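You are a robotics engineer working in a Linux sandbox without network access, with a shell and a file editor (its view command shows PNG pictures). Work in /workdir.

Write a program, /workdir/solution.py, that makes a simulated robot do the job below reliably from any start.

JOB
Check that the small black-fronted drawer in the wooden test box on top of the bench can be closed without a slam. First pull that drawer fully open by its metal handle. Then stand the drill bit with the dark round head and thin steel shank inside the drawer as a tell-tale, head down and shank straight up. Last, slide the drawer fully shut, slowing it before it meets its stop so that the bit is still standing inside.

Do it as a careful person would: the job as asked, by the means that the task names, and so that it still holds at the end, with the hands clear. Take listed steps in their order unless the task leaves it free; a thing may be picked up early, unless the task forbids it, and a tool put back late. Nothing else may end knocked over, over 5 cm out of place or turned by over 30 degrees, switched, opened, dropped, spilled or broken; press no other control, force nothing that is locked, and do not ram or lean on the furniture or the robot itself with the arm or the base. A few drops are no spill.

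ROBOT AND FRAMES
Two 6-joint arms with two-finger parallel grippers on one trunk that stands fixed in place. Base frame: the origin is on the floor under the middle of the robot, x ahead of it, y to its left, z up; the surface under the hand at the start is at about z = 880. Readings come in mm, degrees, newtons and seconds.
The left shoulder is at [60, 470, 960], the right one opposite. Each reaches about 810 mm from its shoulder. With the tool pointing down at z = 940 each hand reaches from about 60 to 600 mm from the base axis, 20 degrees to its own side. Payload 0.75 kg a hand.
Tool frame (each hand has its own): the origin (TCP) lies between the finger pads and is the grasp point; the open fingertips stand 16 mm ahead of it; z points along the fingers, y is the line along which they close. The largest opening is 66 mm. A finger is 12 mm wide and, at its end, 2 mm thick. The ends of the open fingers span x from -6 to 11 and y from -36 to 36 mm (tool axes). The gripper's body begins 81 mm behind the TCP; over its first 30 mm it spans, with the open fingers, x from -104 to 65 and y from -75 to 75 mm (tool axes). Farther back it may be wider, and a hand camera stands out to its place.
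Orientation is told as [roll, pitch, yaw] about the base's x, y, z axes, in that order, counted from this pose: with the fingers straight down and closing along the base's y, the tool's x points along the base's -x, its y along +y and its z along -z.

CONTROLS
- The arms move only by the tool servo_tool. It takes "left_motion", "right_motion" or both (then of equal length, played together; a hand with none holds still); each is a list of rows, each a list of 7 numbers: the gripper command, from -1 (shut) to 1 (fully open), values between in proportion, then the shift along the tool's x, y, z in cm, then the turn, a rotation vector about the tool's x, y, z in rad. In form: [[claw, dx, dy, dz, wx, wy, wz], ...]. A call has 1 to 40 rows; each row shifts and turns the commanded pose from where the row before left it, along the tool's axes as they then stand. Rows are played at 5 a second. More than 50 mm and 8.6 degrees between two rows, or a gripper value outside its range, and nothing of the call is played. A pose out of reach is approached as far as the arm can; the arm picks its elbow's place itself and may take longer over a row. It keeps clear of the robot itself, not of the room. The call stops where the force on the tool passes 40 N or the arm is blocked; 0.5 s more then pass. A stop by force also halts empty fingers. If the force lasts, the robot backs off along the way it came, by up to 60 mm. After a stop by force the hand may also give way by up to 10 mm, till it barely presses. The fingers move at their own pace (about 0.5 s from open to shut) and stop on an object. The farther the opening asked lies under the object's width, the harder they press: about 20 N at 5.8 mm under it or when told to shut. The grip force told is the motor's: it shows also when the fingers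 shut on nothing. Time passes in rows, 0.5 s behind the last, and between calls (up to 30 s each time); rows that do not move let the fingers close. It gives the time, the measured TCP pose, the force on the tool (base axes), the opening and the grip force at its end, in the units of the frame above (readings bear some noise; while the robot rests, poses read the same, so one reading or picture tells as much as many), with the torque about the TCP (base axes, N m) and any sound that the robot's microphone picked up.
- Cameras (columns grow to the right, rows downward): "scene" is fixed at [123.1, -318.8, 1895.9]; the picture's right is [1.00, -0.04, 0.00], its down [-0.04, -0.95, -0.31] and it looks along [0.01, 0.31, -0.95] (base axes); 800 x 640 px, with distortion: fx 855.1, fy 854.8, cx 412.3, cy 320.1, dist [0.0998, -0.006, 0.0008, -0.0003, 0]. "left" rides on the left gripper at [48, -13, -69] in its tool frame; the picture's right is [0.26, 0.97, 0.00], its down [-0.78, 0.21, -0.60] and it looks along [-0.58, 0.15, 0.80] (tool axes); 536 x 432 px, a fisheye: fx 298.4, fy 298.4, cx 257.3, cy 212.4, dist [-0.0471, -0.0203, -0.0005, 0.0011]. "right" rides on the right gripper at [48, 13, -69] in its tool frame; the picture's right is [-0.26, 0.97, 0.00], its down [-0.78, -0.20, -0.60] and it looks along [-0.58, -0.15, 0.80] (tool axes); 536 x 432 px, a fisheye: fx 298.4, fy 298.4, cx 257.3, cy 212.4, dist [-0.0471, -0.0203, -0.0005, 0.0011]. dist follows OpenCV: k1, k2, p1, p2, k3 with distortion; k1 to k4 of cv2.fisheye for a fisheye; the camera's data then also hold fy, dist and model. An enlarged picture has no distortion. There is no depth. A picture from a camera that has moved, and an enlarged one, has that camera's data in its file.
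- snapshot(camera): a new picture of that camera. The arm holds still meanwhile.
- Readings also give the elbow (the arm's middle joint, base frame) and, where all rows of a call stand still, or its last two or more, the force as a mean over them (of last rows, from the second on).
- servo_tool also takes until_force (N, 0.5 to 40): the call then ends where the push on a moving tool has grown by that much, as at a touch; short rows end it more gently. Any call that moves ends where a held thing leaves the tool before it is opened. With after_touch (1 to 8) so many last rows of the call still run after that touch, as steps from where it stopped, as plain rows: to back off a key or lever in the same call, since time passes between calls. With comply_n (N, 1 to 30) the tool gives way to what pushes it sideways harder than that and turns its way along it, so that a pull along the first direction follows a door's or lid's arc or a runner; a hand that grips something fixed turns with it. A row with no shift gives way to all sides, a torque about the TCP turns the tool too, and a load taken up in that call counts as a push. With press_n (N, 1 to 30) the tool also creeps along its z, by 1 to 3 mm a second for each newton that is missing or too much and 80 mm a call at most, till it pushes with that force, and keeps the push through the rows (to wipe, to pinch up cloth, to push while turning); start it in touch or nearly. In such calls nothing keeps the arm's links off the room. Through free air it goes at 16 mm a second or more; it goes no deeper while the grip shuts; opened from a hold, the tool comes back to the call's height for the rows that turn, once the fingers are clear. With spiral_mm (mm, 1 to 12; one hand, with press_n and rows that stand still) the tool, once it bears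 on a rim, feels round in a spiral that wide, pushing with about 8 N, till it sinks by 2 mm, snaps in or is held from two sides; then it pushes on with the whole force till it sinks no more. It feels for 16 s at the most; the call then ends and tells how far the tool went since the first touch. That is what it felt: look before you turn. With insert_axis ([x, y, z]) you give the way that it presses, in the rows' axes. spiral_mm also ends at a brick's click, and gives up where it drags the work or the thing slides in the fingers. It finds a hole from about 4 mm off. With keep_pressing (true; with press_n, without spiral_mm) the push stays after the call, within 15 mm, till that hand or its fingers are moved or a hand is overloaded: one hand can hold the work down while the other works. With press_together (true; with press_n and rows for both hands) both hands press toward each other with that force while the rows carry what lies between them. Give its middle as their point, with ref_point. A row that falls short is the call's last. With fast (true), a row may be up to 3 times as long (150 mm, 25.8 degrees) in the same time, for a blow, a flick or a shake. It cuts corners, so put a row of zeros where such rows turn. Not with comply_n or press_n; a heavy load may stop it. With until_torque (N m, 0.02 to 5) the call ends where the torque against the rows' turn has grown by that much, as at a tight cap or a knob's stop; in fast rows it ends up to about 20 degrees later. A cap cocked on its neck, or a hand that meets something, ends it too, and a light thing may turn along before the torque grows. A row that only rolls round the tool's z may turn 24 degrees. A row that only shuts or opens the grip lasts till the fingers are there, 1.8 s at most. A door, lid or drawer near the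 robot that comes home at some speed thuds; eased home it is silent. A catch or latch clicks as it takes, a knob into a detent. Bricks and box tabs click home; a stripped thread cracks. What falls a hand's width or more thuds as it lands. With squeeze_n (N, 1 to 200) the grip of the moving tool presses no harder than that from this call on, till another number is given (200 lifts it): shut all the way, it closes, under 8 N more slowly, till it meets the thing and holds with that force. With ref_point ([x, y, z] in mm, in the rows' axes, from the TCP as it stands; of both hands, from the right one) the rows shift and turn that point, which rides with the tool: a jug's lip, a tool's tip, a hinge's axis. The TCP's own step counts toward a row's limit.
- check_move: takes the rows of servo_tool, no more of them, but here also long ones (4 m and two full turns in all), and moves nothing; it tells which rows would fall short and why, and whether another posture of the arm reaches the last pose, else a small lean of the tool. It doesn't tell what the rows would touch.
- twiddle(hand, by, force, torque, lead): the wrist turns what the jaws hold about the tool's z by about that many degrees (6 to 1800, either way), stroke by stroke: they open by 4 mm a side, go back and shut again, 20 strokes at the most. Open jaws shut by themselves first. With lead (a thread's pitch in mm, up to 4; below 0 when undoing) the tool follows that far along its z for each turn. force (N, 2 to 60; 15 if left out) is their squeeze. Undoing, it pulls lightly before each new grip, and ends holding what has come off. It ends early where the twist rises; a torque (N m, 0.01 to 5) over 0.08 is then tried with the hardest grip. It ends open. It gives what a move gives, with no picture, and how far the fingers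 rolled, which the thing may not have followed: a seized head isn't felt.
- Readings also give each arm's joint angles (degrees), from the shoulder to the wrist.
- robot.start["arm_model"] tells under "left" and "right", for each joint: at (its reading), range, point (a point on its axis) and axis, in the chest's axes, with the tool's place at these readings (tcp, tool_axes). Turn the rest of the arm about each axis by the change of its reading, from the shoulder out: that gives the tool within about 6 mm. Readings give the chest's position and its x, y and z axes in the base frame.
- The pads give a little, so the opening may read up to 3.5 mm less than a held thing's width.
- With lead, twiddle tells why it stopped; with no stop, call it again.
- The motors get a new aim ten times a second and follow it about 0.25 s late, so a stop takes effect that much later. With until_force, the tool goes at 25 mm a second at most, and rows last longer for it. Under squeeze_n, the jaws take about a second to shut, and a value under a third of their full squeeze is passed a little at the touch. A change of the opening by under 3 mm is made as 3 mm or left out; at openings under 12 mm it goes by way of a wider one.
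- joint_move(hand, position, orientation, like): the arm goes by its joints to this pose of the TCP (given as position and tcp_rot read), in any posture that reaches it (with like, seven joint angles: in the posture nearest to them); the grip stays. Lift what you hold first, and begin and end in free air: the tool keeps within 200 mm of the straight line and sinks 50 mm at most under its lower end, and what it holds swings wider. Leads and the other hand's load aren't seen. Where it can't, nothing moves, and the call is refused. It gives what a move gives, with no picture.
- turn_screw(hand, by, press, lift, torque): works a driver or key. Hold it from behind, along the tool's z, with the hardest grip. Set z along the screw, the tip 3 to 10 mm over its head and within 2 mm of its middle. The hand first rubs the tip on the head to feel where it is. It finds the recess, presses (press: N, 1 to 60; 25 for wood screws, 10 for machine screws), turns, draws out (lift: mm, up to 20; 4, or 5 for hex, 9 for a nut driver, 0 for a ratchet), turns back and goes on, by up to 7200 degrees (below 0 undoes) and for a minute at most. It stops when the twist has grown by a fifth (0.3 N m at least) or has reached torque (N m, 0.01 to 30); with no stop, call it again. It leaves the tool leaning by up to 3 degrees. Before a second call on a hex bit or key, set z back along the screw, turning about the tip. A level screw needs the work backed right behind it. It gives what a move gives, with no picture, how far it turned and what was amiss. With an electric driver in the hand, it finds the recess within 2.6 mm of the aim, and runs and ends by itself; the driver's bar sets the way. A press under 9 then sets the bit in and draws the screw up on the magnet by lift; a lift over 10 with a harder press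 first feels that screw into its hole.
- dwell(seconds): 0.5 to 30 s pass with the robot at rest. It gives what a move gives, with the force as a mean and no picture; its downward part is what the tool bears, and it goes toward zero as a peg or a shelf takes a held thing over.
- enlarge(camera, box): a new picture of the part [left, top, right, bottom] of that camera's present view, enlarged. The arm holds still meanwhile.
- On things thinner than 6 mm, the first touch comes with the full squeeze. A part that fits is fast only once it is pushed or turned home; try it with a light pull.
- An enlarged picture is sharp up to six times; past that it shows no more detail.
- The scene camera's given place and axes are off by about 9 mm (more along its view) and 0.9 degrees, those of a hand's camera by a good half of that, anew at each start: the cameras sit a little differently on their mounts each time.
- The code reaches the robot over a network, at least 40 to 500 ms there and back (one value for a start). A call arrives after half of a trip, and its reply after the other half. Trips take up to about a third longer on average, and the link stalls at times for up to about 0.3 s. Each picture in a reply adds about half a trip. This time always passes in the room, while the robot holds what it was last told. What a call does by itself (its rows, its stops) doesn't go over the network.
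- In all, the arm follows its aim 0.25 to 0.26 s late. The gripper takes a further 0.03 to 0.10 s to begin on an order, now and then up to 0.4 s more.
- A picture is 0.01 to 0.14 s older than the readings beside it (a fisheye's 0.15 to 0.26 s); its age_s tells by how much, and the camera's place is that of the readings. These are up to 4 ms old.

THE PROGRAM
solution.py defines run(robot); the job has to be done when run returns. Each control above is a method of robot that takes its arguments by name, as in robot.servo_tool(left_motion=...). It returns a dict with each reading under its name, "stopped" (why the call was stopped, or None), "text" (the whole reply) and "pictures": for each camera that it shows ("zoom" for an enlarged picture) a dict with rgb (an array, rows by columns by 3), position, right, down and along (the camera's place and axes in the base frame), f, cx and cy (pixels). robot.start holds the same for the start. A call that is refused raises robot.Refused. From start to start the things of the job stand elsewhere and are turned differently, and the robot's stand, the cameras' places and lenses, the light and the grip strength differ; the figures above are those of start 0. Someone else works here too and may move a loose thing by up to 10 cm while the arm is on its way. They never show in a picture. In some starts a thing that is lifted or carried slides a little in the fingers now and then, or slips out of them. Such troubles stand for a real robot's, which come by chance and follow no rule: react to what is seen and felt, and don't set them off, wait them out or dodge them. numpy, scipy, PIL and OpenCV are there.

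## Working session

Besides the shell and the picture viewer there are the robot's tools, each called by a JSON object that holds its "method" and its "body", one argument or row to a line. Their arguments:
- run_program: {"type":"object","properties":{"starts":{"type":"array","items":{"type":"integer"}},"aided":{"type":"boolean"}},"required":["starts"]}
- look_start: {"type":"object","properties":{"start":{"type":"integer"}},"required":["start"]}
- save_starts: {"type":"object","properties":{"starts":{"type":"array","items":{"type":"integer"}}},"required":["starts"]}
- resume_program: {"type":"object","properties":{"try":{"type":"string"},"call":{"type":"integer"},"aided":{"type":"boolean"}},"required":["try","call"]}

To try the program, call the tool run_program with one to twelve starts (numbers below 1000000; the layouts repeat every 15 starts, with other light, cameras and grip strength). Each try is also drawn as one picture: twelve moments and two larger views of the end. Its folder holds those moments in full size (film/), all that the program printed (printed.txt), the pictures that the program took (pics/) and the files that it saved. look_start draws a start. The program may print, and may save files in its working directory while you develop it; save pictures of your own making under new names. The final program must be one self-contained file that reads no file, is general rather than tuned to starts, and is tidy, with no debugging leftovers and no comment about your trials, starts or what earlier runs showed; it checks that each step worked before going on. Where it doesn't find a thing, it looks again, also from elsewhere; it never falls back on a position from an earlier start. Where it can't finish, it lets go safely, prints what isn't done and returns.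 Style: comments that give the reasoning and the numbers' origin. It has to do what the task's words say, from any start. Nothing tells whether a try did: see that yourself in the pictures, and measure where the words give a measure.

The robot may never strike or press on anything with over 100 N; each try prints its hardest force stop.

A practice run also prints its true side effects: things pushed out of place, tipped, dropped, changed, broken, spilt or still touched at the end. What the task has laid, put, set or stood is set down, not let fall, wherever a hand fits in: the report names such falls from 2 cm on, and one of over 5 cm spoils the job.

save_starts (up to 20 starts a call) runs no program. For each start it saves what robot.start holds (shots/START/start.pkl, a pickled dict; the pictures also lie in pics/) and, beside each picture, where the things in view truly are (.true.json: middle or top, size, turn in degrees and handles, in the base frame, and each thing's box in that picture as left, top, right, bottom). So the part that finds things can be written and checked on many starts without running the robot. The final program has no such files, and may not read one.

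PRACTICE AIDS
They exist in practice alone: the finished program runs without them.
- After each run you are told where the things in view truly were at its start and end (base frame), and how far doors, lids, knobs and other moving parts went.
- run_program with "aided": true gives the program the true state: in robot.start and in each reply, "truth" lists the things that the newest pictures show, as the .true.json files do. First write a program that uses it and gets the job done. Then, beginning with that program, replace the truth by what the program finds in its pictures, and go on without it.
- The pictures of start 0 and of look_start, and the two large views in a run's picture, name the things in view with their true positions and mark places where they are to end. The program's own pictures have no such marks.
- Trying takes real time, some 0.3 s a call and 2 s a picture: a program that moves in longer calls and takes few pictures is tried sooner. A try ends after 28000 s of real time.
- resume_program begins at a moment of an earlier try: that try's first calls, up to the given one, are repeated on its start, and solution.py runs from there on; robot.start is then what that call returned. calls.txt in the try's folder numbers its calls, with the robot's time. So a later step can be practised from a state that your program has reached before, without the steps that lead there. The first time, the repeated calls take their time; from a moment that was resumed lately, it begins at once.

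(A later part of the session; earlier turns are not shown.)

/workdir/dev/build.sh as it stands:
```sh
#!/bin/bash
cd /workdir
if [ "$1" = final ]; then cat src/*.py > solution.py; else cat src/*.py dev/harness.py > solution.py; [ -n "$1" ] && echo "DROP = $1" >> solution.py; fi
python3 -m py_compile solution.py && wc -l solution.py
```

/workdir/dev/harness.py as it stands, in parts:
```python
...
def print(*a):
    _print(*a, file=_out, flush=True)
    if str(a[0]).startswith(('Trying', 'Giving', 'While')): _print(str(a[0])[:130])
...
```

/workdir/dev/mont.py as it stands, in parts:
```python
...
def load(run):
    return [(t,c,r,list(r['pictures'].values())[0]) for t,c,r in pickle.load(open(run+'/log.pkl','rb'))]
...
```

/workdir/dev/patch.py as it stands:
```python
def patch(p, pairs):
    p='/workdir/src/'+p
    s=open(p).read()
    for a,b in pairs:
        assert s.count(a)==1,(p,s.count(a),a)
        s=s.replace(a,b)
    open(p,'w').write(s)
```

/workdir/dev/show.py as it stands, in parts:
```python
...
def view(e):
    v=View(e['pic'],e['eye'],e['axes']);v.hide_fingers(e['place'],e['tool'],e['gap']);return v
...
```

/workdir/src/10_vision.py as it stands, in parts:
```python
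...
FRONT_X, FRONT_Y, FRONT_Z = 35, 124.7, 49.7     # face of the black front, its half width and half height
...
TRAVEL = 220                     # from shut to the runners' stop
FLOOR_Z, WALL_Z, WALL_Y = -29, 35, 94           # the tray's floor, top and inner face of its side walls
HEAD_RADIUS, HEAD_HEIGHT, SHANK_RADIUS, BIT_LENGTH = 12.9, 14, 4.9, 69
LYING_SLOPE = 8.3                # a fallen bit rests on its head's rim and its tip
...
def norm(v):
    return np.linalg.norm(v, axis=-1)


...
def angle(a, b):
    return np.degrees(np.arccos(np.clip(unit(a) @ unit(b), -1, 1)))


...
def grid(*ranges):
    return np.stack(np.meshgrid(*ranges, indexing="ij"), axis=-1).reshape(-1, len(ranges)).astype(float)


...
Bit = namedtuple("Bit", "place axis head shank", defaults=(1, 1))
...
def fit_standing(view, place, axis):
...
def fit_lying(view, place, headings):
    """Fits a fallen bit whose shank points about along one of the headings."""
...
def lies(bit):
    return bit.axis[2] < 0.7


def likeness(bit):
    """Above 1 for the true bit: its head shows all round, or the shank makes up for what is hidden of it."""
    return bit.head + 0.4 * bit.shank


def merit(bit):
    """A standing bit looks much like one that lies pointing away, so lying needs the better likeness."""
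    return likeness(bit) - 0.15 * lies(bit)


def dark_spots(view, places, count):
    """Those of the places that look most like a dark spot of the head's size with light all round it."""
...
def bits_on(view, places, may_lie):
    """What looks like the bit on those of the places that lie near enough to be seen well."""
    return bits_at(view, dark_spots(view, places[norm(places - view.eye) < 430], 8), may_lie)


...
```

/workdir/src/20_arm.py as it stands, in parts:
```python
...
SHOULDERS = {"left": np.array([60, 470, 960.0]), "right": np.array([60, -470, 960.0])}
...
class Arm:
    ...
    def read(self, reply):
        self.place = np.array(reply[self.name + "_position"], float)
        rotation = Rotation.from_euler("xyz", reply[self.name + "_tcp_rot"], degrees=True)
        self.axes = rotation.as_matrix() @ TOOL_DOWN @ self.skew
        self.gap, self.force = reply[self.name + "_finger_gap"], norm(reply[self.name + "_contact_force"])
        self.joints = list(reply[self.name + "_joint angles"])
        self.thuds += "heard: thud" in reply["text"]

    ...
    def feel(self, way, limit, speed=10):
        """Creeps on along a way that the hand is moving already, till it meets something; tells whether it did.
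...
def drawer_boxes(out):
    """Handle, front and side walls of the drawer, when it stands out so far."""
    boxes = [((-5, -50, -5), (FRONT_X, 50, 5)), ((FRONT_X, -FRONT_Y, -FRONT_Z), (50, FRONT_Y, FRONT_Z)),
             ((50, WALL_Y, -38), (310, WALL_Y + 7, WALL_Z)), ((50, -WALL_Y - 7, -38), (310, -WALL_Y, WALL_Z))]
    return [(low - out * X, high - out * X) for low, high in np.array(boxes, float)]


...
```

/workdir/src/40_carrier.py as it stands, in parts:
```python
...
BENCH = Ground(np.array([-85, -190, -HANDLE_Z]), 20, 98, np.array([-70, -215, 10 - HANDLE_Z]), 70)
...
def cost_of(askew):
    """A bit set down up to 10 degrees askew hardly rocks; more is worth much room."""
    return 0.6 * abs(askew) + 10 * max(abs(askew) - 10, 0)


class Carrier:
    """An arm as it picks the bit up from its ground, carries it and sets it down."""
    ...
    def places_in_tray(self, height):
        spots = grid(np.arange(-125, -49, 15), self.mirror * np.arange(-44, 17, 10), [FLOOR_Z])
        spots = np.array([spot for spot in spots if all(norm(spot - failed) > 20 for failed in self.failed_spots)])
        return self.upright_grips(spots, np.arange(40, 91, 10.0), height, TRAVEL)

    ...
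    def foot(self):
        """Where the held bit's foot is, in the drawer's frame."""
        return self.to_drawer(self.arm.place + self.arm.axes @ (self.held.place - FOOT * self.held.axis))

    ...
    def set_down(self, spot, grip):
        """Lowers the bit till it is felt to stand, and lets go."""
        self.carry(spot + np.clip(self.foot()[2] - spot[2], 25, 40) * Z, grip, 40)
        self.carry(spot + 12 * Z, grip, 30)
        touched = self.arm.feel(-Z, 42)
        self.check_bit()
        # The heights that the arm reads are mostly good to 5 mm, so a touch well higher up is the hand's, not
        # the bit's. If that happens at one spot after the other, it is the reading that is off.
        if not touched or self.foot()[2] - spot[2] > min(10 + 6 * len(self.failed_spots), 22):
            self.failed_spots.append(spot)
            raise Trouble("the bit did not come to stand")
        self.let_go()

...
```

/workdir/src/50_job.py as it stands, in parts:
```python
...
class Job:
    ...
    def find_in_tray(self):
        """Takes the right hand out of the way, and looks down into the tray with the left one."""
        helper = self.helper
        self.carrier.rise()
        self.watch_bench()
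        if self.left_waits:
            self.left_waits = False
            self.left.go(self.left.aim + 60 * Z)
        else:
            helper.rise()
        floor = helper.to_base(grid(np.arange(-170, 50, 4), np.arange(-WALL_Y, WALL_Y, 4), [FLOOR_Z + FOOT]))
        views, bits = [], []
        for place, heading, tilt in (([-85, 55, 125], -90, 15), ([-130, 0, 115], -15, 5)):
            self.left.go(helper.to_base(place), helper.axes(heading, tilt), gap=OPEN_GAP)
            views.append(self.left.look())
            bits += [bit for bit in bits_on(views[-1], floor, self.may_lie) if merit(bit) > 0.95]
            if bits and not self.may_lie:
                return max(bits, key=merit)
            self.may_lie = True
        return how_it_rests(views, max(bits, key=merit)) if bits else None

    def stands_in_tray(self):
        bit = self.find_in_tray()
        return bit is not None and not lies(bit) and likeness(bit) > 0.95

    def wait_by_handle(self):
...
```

```bash
cd /workdir; cat > dev/t13.py <<'E'
import sys,time,glob; sys.path.insert(0,'/workdir/dev')
from show import *
from multiprocessing import Pool
old={}; exec(open('/workdir/src_bak5/10_vision.py').read(),old)
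def job(d):
    try: L=pickle.load(open(d+'/log.pkl','rb'))
    except Exception: return []
    res=[];seen=set()
    for e in L:
        if e['hand']!='right' or not e['who'].startswith(('find_bit','find_on_bench')): continue
        t=[t for t in e['truth'] or [] if 'bit' in t['name']]
        B=np.array(t[0]['centre'],float) if t else np.zeros(3)
        key=(tuple(np.round(e['eye']/40)),tuple(np.round(B/5)))
        if key in seen or (t and t[0]['tilt']<45 and len(seen)>=1): continue
        seen.add(key)
        e['pic']['rgb']=cv2.imdecode(e['pic']['rgb'],1); v=view(e)
        pl=grid(np.arange(200,620,5),np.arange(-600,200,5),[887]);pl=pl[norm(pl-v.eye)<430];out=[]
        for p in dark_spots(v,pl,8):
            out+=[(0,fit_standing(v,p,Z)),(1,old['fit_lying'](v,p,np.arange(0,360,30))),(2,fit_lying(v,p,np.arange(0,360,30)))]
        res.append((d[-12:],e['n'],B,t and t[0]['tilt'],v.eye,[(k,tuple(b)) for k,b in out]))
    return res
if __name__=='__main__':
    ds=[d for d in sorted(glob.glob('/workdir/runs/0*')) if 30<=int(d.split('/')[-1][:3])<=45 and '043' not in d]
    R=sum(Pool(2).map(job,ds,1),[]);pickle.dump(R,open('dev/bench2.pkl','wb'))
    for run,n,B,tilt,eye,out in R:
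        out=[(k,Bit(*b)) for k,b in out]
        near=lambda b:norm(b.place+27.5*b.axis-B)<70 and angle(b.place+27.5*b.axis-eye,B-eye)<12
        f=lambda l:'%.2f'%likeness(max(l,key=likeness)) if l else ' '*4
        print(run,'%3d'%n,str(tilt).ljust(3),*[f([b for k,b in out if k==i and near(b)]) for i in range(3)],' false',*[f([b for k,b in out if k==i and not near(b)]) for i in range(3)])
E
time python3 dev/t13.py > /tmp/t13.txt; wc -l /tmp/t13.txt; awk '$3>45 || $NF>1.0' /tmp/t13.txt | head -90
```

```text
176 /tmp/t13.txt
035_start139  32 98  1.30 1.32 1.31  false 0.64 0.74 0.74
035_start139  40 98  0.29 0.70 0.75  false 0.69 0.84 0.80
035_start139  42 98                  false 0.54 0.66 0.72
035_start139  46 98                  false 0.64 0.95 0.95
035_start139  71 98  1.17 1.23 1.25  false 0.50 0.89 0.90
035_start139  73 98                  false 0.58 0.66 0.66
035_start139  75 98  1.17 1.23 1.24  false 1.03 1.10 1.10
035_start139  77 98                  false 0.58 0.84 0.84
035_start139 114 117 0.94 1.18 1.19  false 0.63 0.85 0.86
035_start139 116 117 0.99 1.12 1.13  false 0.66 0.67 0.71
035_start139 118 117 1.09 1.24 1.24  false 1.00 1.08 1.08
035_start139 120 117                 false 0.61 0.83 0.83
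035_start145  59 98  1.06 1.27 1.27  false 0.51 0.70 0.90
035_start145  61 98       1.37 1.35  false 0.99 1.00 1.00
035_start145 101 98  0.79 1.32 1.32  false 0.65 0.89 0.91
035_start145 111 98  0.78 1.35 1.35  false 0.67 0.90 0.90
035_start147  60 98  0.63 1.33 1.36  false 0.72 0.89 0.91
035_start148  32 98  1.18 1.25 1.25  false 0.69 0.88 0.95
035_start148  34 98                  false 0.69 0.84 0.82
035_start148  38 98                  false 0.64 0.84 0.86
035_start148  50 98  1.21 1.30 1.30  false 0.72 0.98 1.02
035_start148  52 98                  false 0.60 0.79 0.79
035_start148  56 98                  false 0.67 0.76 0.91
035_start148  68 98  1.16 1.33 1.33  false 0.75 0.97 0.92
035_start148  70 98                  false 0.64 0.72 0.84
035_start148  74 98                  false 0.69 0.77 0.83
035_start148 184 98  1.21 1.33 1.34  false 0.74 0.93 0.96
035_start148 186 98                  false 0.75 0.93 0.93
035_start148 188 98  1.27 1.33 1.33  false 0.74 0.92 0.94
035_start148 190 98                  false 0.67 0.91 0.84
035_start148 204 98                  false 0.68 0.99 0.95
035_start148 248 98  1.32 1.35 1.35  false 0.71 0.89 0.90
035_start148 355 98  1.06 1.32 1.33  false 0.67 0.87 0.92
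035_start148 395 98  1.02 1.35 1.35  false 0.67 0.85 0.85
035_start148 432 98  1.00 1.32 1.32  false 0.56 0.84 0.86
035_start148 545 98  1.00 1.33 1.33  false 0.77 0.85 0.86
035_start148 616 98  1.00 1.34 1.34  false 0.48 0.86 0.90
035_start148 687 98  1.28 1.33 1.33  false 0.65 0.90 0.93
035_start148 823 98  1.13 1.26 1.27  false 0.72 0.84 0.92
035_start148 825 98  1.31 1.36 1.36  false 0.63 0.86 0.89
035_start148 827 98                  false 0.73 1.00 1.00
035_start148 845 98  1.09 1.35 1.35  false 0.73 0.88 0.88
035_start148 886 98  1.03 1.34 1.34  false 0.67 0.91 0.92
035_start148 888 98  1.14 1.30 1.29  false 0.64 0.78 0.95
035_start148 890 98  1.20 1.36 1.34  false 0.68 0.92 0.93
035_start148 892 98                  false 0.76 0.99 0.99
035_start148 933 98  1.13 1.27 1.27  false 0.70 0.94 0.97
035_start148 935 98  1.13 1.37 1.37  false 0.75 0.90 0.90
035_start148 937 98                  false 0.88 0.99 0.99
035_start148 1057 98                  false 0.76 0.97 0.90
035_start148 1094 98  1.03 1.33 1.33  false 0.72 0.86 0.85
035_start148 1096 98  1.13 1.29 1.30  false 0.65 0.89 1.00
035_start148 1098 98  1.17 1.30 1.30  false 1.03 1.07 1.06
035_start148 1100 98                  false 0.75 0.99 0.99
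035_start148 1108 98                  false 0.87 0.95 0.90
035_start148 1208 98  1.06 1.32 1.32  false 0.69 0.86 0.88
035_start148 1210 98  1.11 1.34 1.35  false 0.69 0.92 0.97
035_start148 1212 98  1.07 1.32 1.32  false 1.07 1.07 1.07
035_start148 1214 98                  false 0.90 0.95 1.01
035_start148 1247 98  1.00 1.33 1.33  false 0.72 0.88 0.88
035_start148 1249 98  1.11 1.28 1.28  false 0.58 0.95 0.94
035_start148 1251 98  1.04 1.29 1.29  false 1.00 1.03 1.03
035_start148 1253 98                  false 0.74 0.91 0.88
035_start148 1286 98  1.12 1.33 1.33  false 0.68 0.86 0.88
035_start148 1288 98  1.12 1.30 1.30  false 0.63 0.92 0.92
035_start148 1290 98  1.01 1.33 1.33  false 1.00 1.10 1.09
035_start148 1292 98                  false 0.74 1.01 0.91
035_start148 1342 98  1.28 1.32 1.32  false 0.64 0.90 0.95
035_start148 1348 98                  false 0.83 0.91 0.92
035_start148 1388 98  1.09 1.30 1.30  false 0.64 0.90 0.93
035_start148 1390 98  1.17 1.30 1.30  false 0.71 0.86 0.89
035_start148 1392 98  1.23 1.32 1.32  false 0.73 0.94 0.92
035_start148 1394 98                  false 0.68 1.07 1.02
035_start148 1437 98  1.16 1.29 1.29  false 0.74 0.94 0.94
035_start148 1485 98                  false 0.87 0.95 0.95
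035_start148 1528 98  0.92 1.32 1.32  false 1.00 1.10 1.10
035_start148 1708 98  1.20 1.29 1.29  false 1.03 1.08 1.07
035_start148 2018 98  1.07 1.34 1.33  false 0.69 0.89 0.88
035_start148 2020 98  1.14 1.29 1.29  false 0.65 0.91 0.90
035_start148 2022 98  1.03 1.27 1.27  false 1.08 1.07 1.10
035_start148 2024 98                  false 0.82 1.05 0.98
035_start148 2064 98  1.11 1.30 1.32  false 0.68 0.87 0.87
035_start148 2066 98  1.26 1.32 1.32  false 0.90 1.09 1.11
035_start148 2068 98                  false 0.96 0.98 0.98
/035_start15  59 98  0.53 1.29 1.29  false 0.63 0.92 0.91
/035_start15  98 98  1.14 1.33 1.33  false 0.69 0.84 0.84
/035_start26  61 98  0.97 1.27 1.26  false 0.64 0.81 0.83
/035_start26  63 98  1.21 1.32 1.32  false 0.50 0.66 0.72
/035_start26  67 98  0.80 0.91 0.92  false 0.72 0.96 0.94
/035_start26 130 98  1.08 1.31 1.31  false 0.72 0.81 0.81
real	9m12.094s
user	18m5.701s
sys	0m3.088s
```

```bash
cd /workdir; for r in 029_start138 029_start142 029_start147 029_start152 040_start159 040_start156 044_start162 029_start143 029_start139; do echo $r; grep "^place" runs/$r/trace.txt | tail -1;  grep "^held" runs/$r/trace.txt | tail -1; grep "trued right" runs/$r/trace.txt; done; grep -A14 "^place" runs/040_start159/trace.txt | tail -3;  tac runs/040_start159/trace.txt | grep -m1 -B8 "^held" | tac | cut -c1-170
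```

```text
029_start138
place r7.5 [-110.  -34.  -29.] h90 t36 H43 room10.0 s0 [-110.  -34.  -29.]
held [17.1 -0.3 34.2] 35.9 H44 foot [-111.8  -33.3  -28.7] share 0.02 [303.0, 128.0, 953.0] 0
      trued right err[-6.8  5.4  6.2] skew[ 0.2 -0.1  2.4]
029_start142
place r7.9 [-110.  -34.  -29.] h90 t30 H35 room8.9 s0 [-110.  -34.  -29.]
held [18.7 -0.8 29.6] 32.2 H36 foot [-110.9  -32.2  -26.7] share 0.93 [249.0, 129.0, 954.0] 1
      trued right err[-11.6  11.7   7.1] skew[ 2.5  1.1 -4. ]
029_start147
place r8.1 [-110.  -34.  -29.] h90 t28 H35 room10.8 s0 [-110.  -34.  -29.]
held [17.7 -0.3 32.9] 30.3 H36 foot [-107.2  -32.4  -34.8] share 0.97 [257.0, 129.0, 954.0] 0
      trued right err[-4.3  7.7  3.8] skew[-1.3  1.1  0.3]
029_start152
place r4.4 [-110.  -34.  -29.] h90 t46 H52 room7.5 s0 [-110.  -34.  -29.]
held [41.2 -0.6 29.1] 55.9 H52 foot [-109.7  -32.9  -26.4] share 0.95 [351.0, 132.0, 954.0] 0
      trued right err[-7.8  5.9  3. ] skew[ 0.1 -0.   0.9]
040_start159
place r7.9 [-110.  -34.  -29.] h90 t30 H35 room8.8 s0 [-110.  -34.  -29.]
held [16.4 -0.1 30. ] 35.7 H35 foot [-116.1  -35.   -29.4] share 0.46 [249.0, 127.0, 953.0] 0
      trued right err[-4.5  3.6  3.8] skew[-0.4 -0.  -4.2]
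040_start156
place r11.5 [-95. -34. -29.] h90 t30 H51 room21.4 s0 [-95. -34. -29.]
held [31.1  0.3 41.3] 35.9 H52 foot [-91.8 -39.8 -30.2] share 0.95 [273.0, 121.0, 954.0] 0
      trued right err[ 0.7 -0.2 -0.4] skew[-0.3 -2.1 -0.1]
044_start162
place r12.0 [-95. -44. -29.] h70 t30 H75 room23.9 s0 [-95. -44. -29.]
held [36.4 -0.1 66.4] 29.1 H76 foot [-94.4 -45.  -33.4] share 0.98 [270.0, 121.0, 955.0] 8
      trued right err[-4.4  9.5  3.8] skew[-1.2  0.8  0.3]
029_start143
place r11.6 [-95. -34. -29.] h80 t28 H51 room19.7 s0 [-95. -34. -29.]
held [24.3  0.1 45.3] 30.4 H52 foot [-93.  -37.6 -33.6] share 0.97 [276.0, 126.0, 954.0] 2
      trued right err[10.7 -3.7 -2.4] skew[-3.3 -3.  -2.9]
029_start139
place r11.5 [-50.   6. -29.] h50 t32 H35 room19.3 s0 [-50.   6. -29.]
held [19.5 -0.7 30.4] 36.0 H36 foot [-49.8   5.  -29.3] share 0.94 [415.0, 67.0, 953.0] 0
      trued right err[-3.1  7.5  3.7] skew[-2.  -0.   0.1]
206 R feel<set_down            t394 p[247.7 126.8 967.9] lag[  5.7   2.7 -17. ] r1.6 F[3 4 5] g8.7 f28
207 R feel<set_down            t395 p[247.7 126.8 967.4] lag[  5.7   2.7 -19. ] r1.6 F[2 4 5] g8.7 f28
208 R feel<set_down            t396 p[247.2 126.6 963.7] lag[  6.2   2.9 -17.8] r1.6 F[-1 -2  4] g8.7 f28
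held [16.4 -0.1 30. ] 35.7 H35 foot [-116.1  -35.   -29.4] share 0.46 [249.0, 127.0, 953.0] 0
216 R set_down<_sd2            t406 p[258.3 124.6 958.7] lag[ -4.9   4.9 -18.2] r1.8 F[ -1 -15  -3] g30.6 f0
217 R withdraw<set_down        t408 p[252.3 123.8 970.8] lag[ 1.1  5.7 -4.1] r1.2 F[ -2 -13  -6] g31.5 f0
218 R withdraw<set_down        t409 p[ 245.1  107.9 1000. ] lag[ 8.3 -0.9  5.7] r1.6 F[ 9 25  2] g31.8 f0
219 R withdraw<raise_right_hand t410 p[244.4 106.3 999.9] lag[9.  0.7 8.1] r1.9 F[ 2  6 -5] g31.8 f0
220 R withdraw<raise_right_hand t412 p[ 247.    88.7 1030. ] lag[6.4 0.8 8.3] r1.7 F[ 2  7 -6] g31.8 f0
221 R raise_right_hand<put_bit_in t413 p[ 245.9   87.4 1056.5] lag[7.5 2.1 5.2] r1.8 F[-1 -1 -8] g31.8 f0
222 R watch_bench<put_bit_in   t418 p[ 212.9 -115.7 1091. ] lag[ 0.6 -0.7 -4.3] r1.7 F[ 5 15  3] g65.8 f0
223 L look_into_tray<put_bit_in t419 p[  84.2  232.8 1074.5] lag[0.7 2.2 7.9] r1.5 F[-1  0 -8] g43.9 f0
```

```bash
cd /workdir; cat > dev/plan4.py <<'E'
import sys,glob,pickle
src=''.join(open(f).read() for f in sorted(glob.glob('/workdir/src/*.py')))
exec(src)
class A: pass
def mk(H,name='right',ground=BENCH):
    a=A(); a.shoulder=SHOULDERS[name]; a.told_mount=(np.array([48,13 if name=='right' else -13,-69.]),None)
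    d=A(); d.frame=np.eye(3); d.out=220
    c=Carrier(a,d,ground); c.origin=np.array(H,float); return c
if __name__=='__main__':
  for hx in (368,418,468):
    for hy in (60,110,160):
        c=mk([hx,hy,948]); o=[]
        for h in (36,44,52):
            G=c.places_in_tray(h)
            g=max(G,key=lambda g:g.rating); g30=max(G,key=lambda g:g.rating-cost_of(g.tilt-30))
            o.append('H%d %s h%d t%d r%.0f room%.0f (t%d room%.0f)'%(h,g.foot[:2].astype(int),g.heading,g.tilt,g.rating,g.room,g30.tilt,g30.room))
        print(hx,hy,' | '.join(o))
E
python3 dev/plan4.py; python3 - <<'E'
import sys; sys.path.insert(0,'dev')
from patch import patch
patch('20_arm.py',[('''    """Handle, front and side walls of the drawer, when it stands out so far."""
    boxes = [((-5, -50, -5), (FRONT_X, 50, 5)), ((FRONT_X, -FRONT_Y, -FRONT_Z), (50, FRONT_Y, FRONT_Z)),
''','''    """Handle and front of the drawer and the near and side walls of its tray, when it stands out so far."""
    boxes = [((-5, -50, -5), (FRONT_X, 50, 5)), ((FRONT_X, -FRONT_Y, -FRONT_Z), (50, FRONT_Y, FRONT_Z)),
             ((50, -WALL_Y, -38), (WALL_X, WALL_Y, WALL_Z)),
''')])
patch('10_vision.py',[('''FLOOR_Z, WALL_Z, WALL_Y = -29, 35, 94           # the tray's floor, top and inner face of its side walls
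''','''FLOOR_Z, WALL_Z = -29, 35        # the tray's floor and the top of its walls
WALL_X, WALL_Y = 75, 94          # the inner faces of its near wall and its side walls
''')])
E
echo; python3 dev/plan4.py
```

```text
368 60 H36 [-50  16] h60 t26 r13 room28 (t30 room23) | H44 [-50  16] h60 t26 r14 room34 (t30 room29) | H52 [-50  16] h60 t22 r14 room45 (t30 room37)
368 110 H36 [-80  16] h70 t28 r12 room21 (t30 room19) | H44 [-80 -14] h70 t24 r12 room21 (t30 room22) | H52 [-80  -4] h70 t26 r13 room26 (t30 room27)
368 160 H36 [-110  -34] h90 t28 r9 room11 (t30 room9) | H44 [-95 -34] h90 t30 r10 room15 (t30 room15) | H52 [-95 -34] h80 t30 r11 room19 (t30 room19)
418 60 H36 [-50  16] h60 t26 r13 room28 (t30 room23) | H44 [-65  16] h60 t26 r14 room32 (t30 room29) | H52 [-65  16] h60 t26 r14 room36 (t30 room37)
418 110 H36 [-95 -34] h90 t22 r10 room17 (t30 room16) | H44 [-95 -34] h90 t24 r12 room21 (t30 room15) | H52 [-80 -24] h70 t26 r13 room24 (t30 room20)
418 160 H36 [-110  -34] h90 t32 r5 room7 (t30 room9) | H44 [-110  -34] h90 t34 r8 room11 (t30 room11) | H52 [-95 -34] h80 t34 r9 room16 (t30 room13)
468 60 H36 [-65  -4] h50 t26 r12 room20 (t30 room20) | H44 [-65 -14] h50 t26 r12 room20 (t30 room20) | H52 [-65 -14] h60 t26 r13 room26 (t30 room26)
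468 110 H36 [-110  -34] h90 t28 r9 room11 (t30 room9) | H44 [-95 -34] h70 t28 r9 room11 (t30 room12) | H52 [-95 -34] h80 t30 r11 room19 (t30 room19)
468 160 H36 [-110  -34] h80 t38 r-1 room1 (t32 room1) | H44 [-110  -34] h90 t40 r3 room7 (t36 room6) | H52 [-95 -34] h80 t42 r7 room9 (t38 room11)

368 60 H36 [-50  16] h60 t26 r13 room26 (t30 room23) | H44 [-50  16] h60 t26 r13 room30 (t30 room26) | H52 [-50  16] h60 t26 r14 room36 (t30 room31)
368 110 H36 [-50  16] h60 t32 r12 room21 (t30 room19) | H44 [-65 -14] h70 t24 r12 room21 (t30 room20) | H52 [-65 -14] h70 t26 r13 room26 (t30 room22)
368 160 H36 [-80 -34] h90 t30 r7 room9 (t30 room9) | H44 [-80 -34] h90 t32 r9 room13 (t30 room12) | H52 [-80 -34] h90 t32 r11 room20 (t30 room17)
418 60 H36 [-50  16] h60 t26 r13 room26 (t30 room23) | H44 [-50  16] h60 t26 r13 room30 (t30 room26) | H52 [-50   6] h60 t26 r14 room32 (t30 room31)
418 110 H36 [-80 -34] h90 t26 r10 room13 (t30 room9) | H44 [-80 -34] h90 t26 r11 room18 (t30 room15) | H52 [-65 -24] h60 t28 r12 room20 (t30 room20)
418 160 H36 [-80 -34] h80 t34 r0 room3 (t30 room3) | H44 [-80 -34] h90 t38 r6 room8 (t32 room9) | H52 [-80 -34] h80 t36 r9 room14 (t32 room11)
468 60 H36 [-50  16] h60 t32 r11 room21 (t30 room16) | H44 [-65  -4] h60 t26 r12 room20 (t30 room20) | H52 [-65 -14] h60 t26 r13 room26 (t30 room24)
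468 110 H36 [-80 -34] h90 t30 r5 room9 (t30 room9) | H44 [-80 -34] h70 t30 r8 room10 (t30 room10) | H52 [-80 -34] h80 t32 r10 room16 (t30 room15)
468 160 H36 [-80 -34] h80 t40 r-5 room-0 (t36 room-3) | H44 [-80 -34] h70 t40 r-0 room3 (t34 room1) | H52 [-80 -34] h80 t42 r5 room9 (t38 room7)
```

```bash
cd /workdir; python3 - <<'E'
import sys; sys.path.insert(0,'dev')
from patch import patch
patch('40_carrier.py',[("np.arange(-125, -49, 15)","np.arange(-98, -49, 8)"),("touched = self.arm.feel(-Z, 42)","touched = self.arm.feel(-Z, 58)")])
patch('50_job.py',[("""            bits += [bit for bit in bits_on(views[-1], floor, self.may_lie) if merit(bit) > 0.95]
            if bits and not self.may_lie:
                return max(bits, key=merit)
""","""            bits += [bit for bit in bits_on(views[-1], floor, self.may_lie) if likeness(bit) > 1]
            if not self.may_lie and any(map(stands, bits)):
                return max(bits, key=likeness)
"""),("""        return bit is not None and not lies(bit) and likeness(bit) > 0.95
""","""        return bit is not None and stands(bit)
""")])
patch('10_vision.py',[('''def merit(bit):
''','''def stands(bit):
    """Asks for the whole round of the head and a part of the shank, more than a lying head seen from above gives."""
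    return not lies(bit) and likeness(bit) > 1.1


def merit(bit):
''')])
E
python3 dev/plan4.py; python3 - <<'E'
import json,glob
for s in range(15):
    T={}
    for f in glob.glob('/workdir/shots/%d/pics/*.true.json'%s):
        j=json.load(open(f)); j=j if isinstance(j,list) else j.get('things',j)
        for t in j: T[t['name']]=t
    print(s,T['test drawer']['handles'][0],T.get('26 mm cup bit',{}).get('centre'))
E
```

```text
368 60 H36 [-50  16] h60 t26 r13 room26 (t30 room23) | H44 [-50  16] h60 t26 r13 room30 (t30 room26) | H52 [-50  16] h60 t26 r14 room36 (t30 room31)
368 110 H36 [-50  16] h60 t32 r12 room21 (t30 room18) | H44 [-66 -14] h70 t24 r12 room21 (t30 room20) | H52 [-66 -14] h70 t26 r13 room26 (t30 room22)
368 160 H36 [-82 -34] h90 t30 r8 room9 (t30 room9) | H44 [-82 -34] h90 t32 r9 room13 (t30 room15) | H52 [-74 -34] h80 t32 r11 room17 (t30 room19)
418 60 H36 [-50  16] h60 t26 r13 room26 (t30 room23) | H44 [-50  16] h60 t26 r13 room30 (t30 room26) | H52 [-50   6] h60 t26 r14 room32 (t30 room31)
418 110 H36 [-82 -34] h90 t24 r10 room15 (t30 room9) | H44 [-74 -34] h90 t26 r11 room19 (t30 room15) | H52 [-66 -24] h70 t28 r12 room23 (t30 room20)
418 160 H36 [-90 -34] h90 t34 r2 room5 (t30 room2) | H44 [-82 -34] h90 t38 r6 room8 (t34 room8) | H52 [-82 -34] h80 t36 r8 room13 (t32 room9)
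468 60 H36 [-50  16] h60 t32 r11 room21 (t30 room15) | H44 [-58 -14] h50 t26 r12 room19 (t30 room19) | H52 [-66 -14] h60 t26 r13 room26 (t30 room24)
468 110 H36 [-82 -34] h90 t30 r5 room9 (t30 room9) | H44 [-74 -34] h70 t30 r8 room10 (t30 room10) | H52 [-74 -24] h60 t32 r10 room16 (t30 room13)
468 160 H36 [-90 -34] h80 t40 r-4 room-1 (t36 room-3) | H44 [-82 -34] h70 t40 r0 room3 (t38 room5) | H52 [-82 -34] h80 t42 r5 room9 (t38 room6)
0 [368.0, 110.0, 948.0] [291.0, -266.0, 914.0]
1 [368.0, 160.0, 948.0] [261.0, -328.0, 914.0]
2 [468.0, 160.0, 948.0] [481.0, -5.0, 914.0]
3 [418.0, 160.0, 948.0] [329.0, -76.0, 914.0]
4 [468.0, 60.0, 948.0] [391.0, -118.0, 914.0]
5 [418.0, 110.0, 948.0] [385.0, -74.0, 914.0]
6 [368.0, 160.0, 948.0] [359.0, -197.0, 914.0]
7 [368.0, 160.0, 948.0] [267.0, -131.0, 914.0]
8 [368.0, 160.0, 948.0] [401.0, -183.0, 914.0]
9 [368.0, 160.0, 948.0] [325.0, -325.0, 914.0]
10 [368.0, 110.0, 948.0] [361.0, -149.0, 914.0]
11 [368.0, 110.0, 948.0] [279.0, -286.0, 914.0]
12 [368.0, 160.0, 948.0] [308.0, -256.0, 914.0]
13 [468.0, 60.0, 948.0] [365.0, -89.0, 914.0]
14 [368.0, 110.0, 948.0] [257.0, -420.0, 914.0]
```

```bash
cd /workdir; cat > src/00_doc.py <<'E'
"""Opens the test box's drawer, stands the drill bit in it, and eases the drawer shut.

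The left hand works the drawer, the right one carries the bit; a bit that has fallen over is stood up again by the
hand that reaches it. The arms' readings are off by millimetres and degrees that change with the posture, so every
grasp is aimed by the hand's own camera from ever closer: the outline of the drawer's front or of the bit is fitted
to the edges in the picture. Stops and floors are felt by how far the soft arm falls behind its aim. Each step is
checked, and is done anew if it has not worked.
"""
E
dev/build.sh
```

```text
1459 solution.py
```

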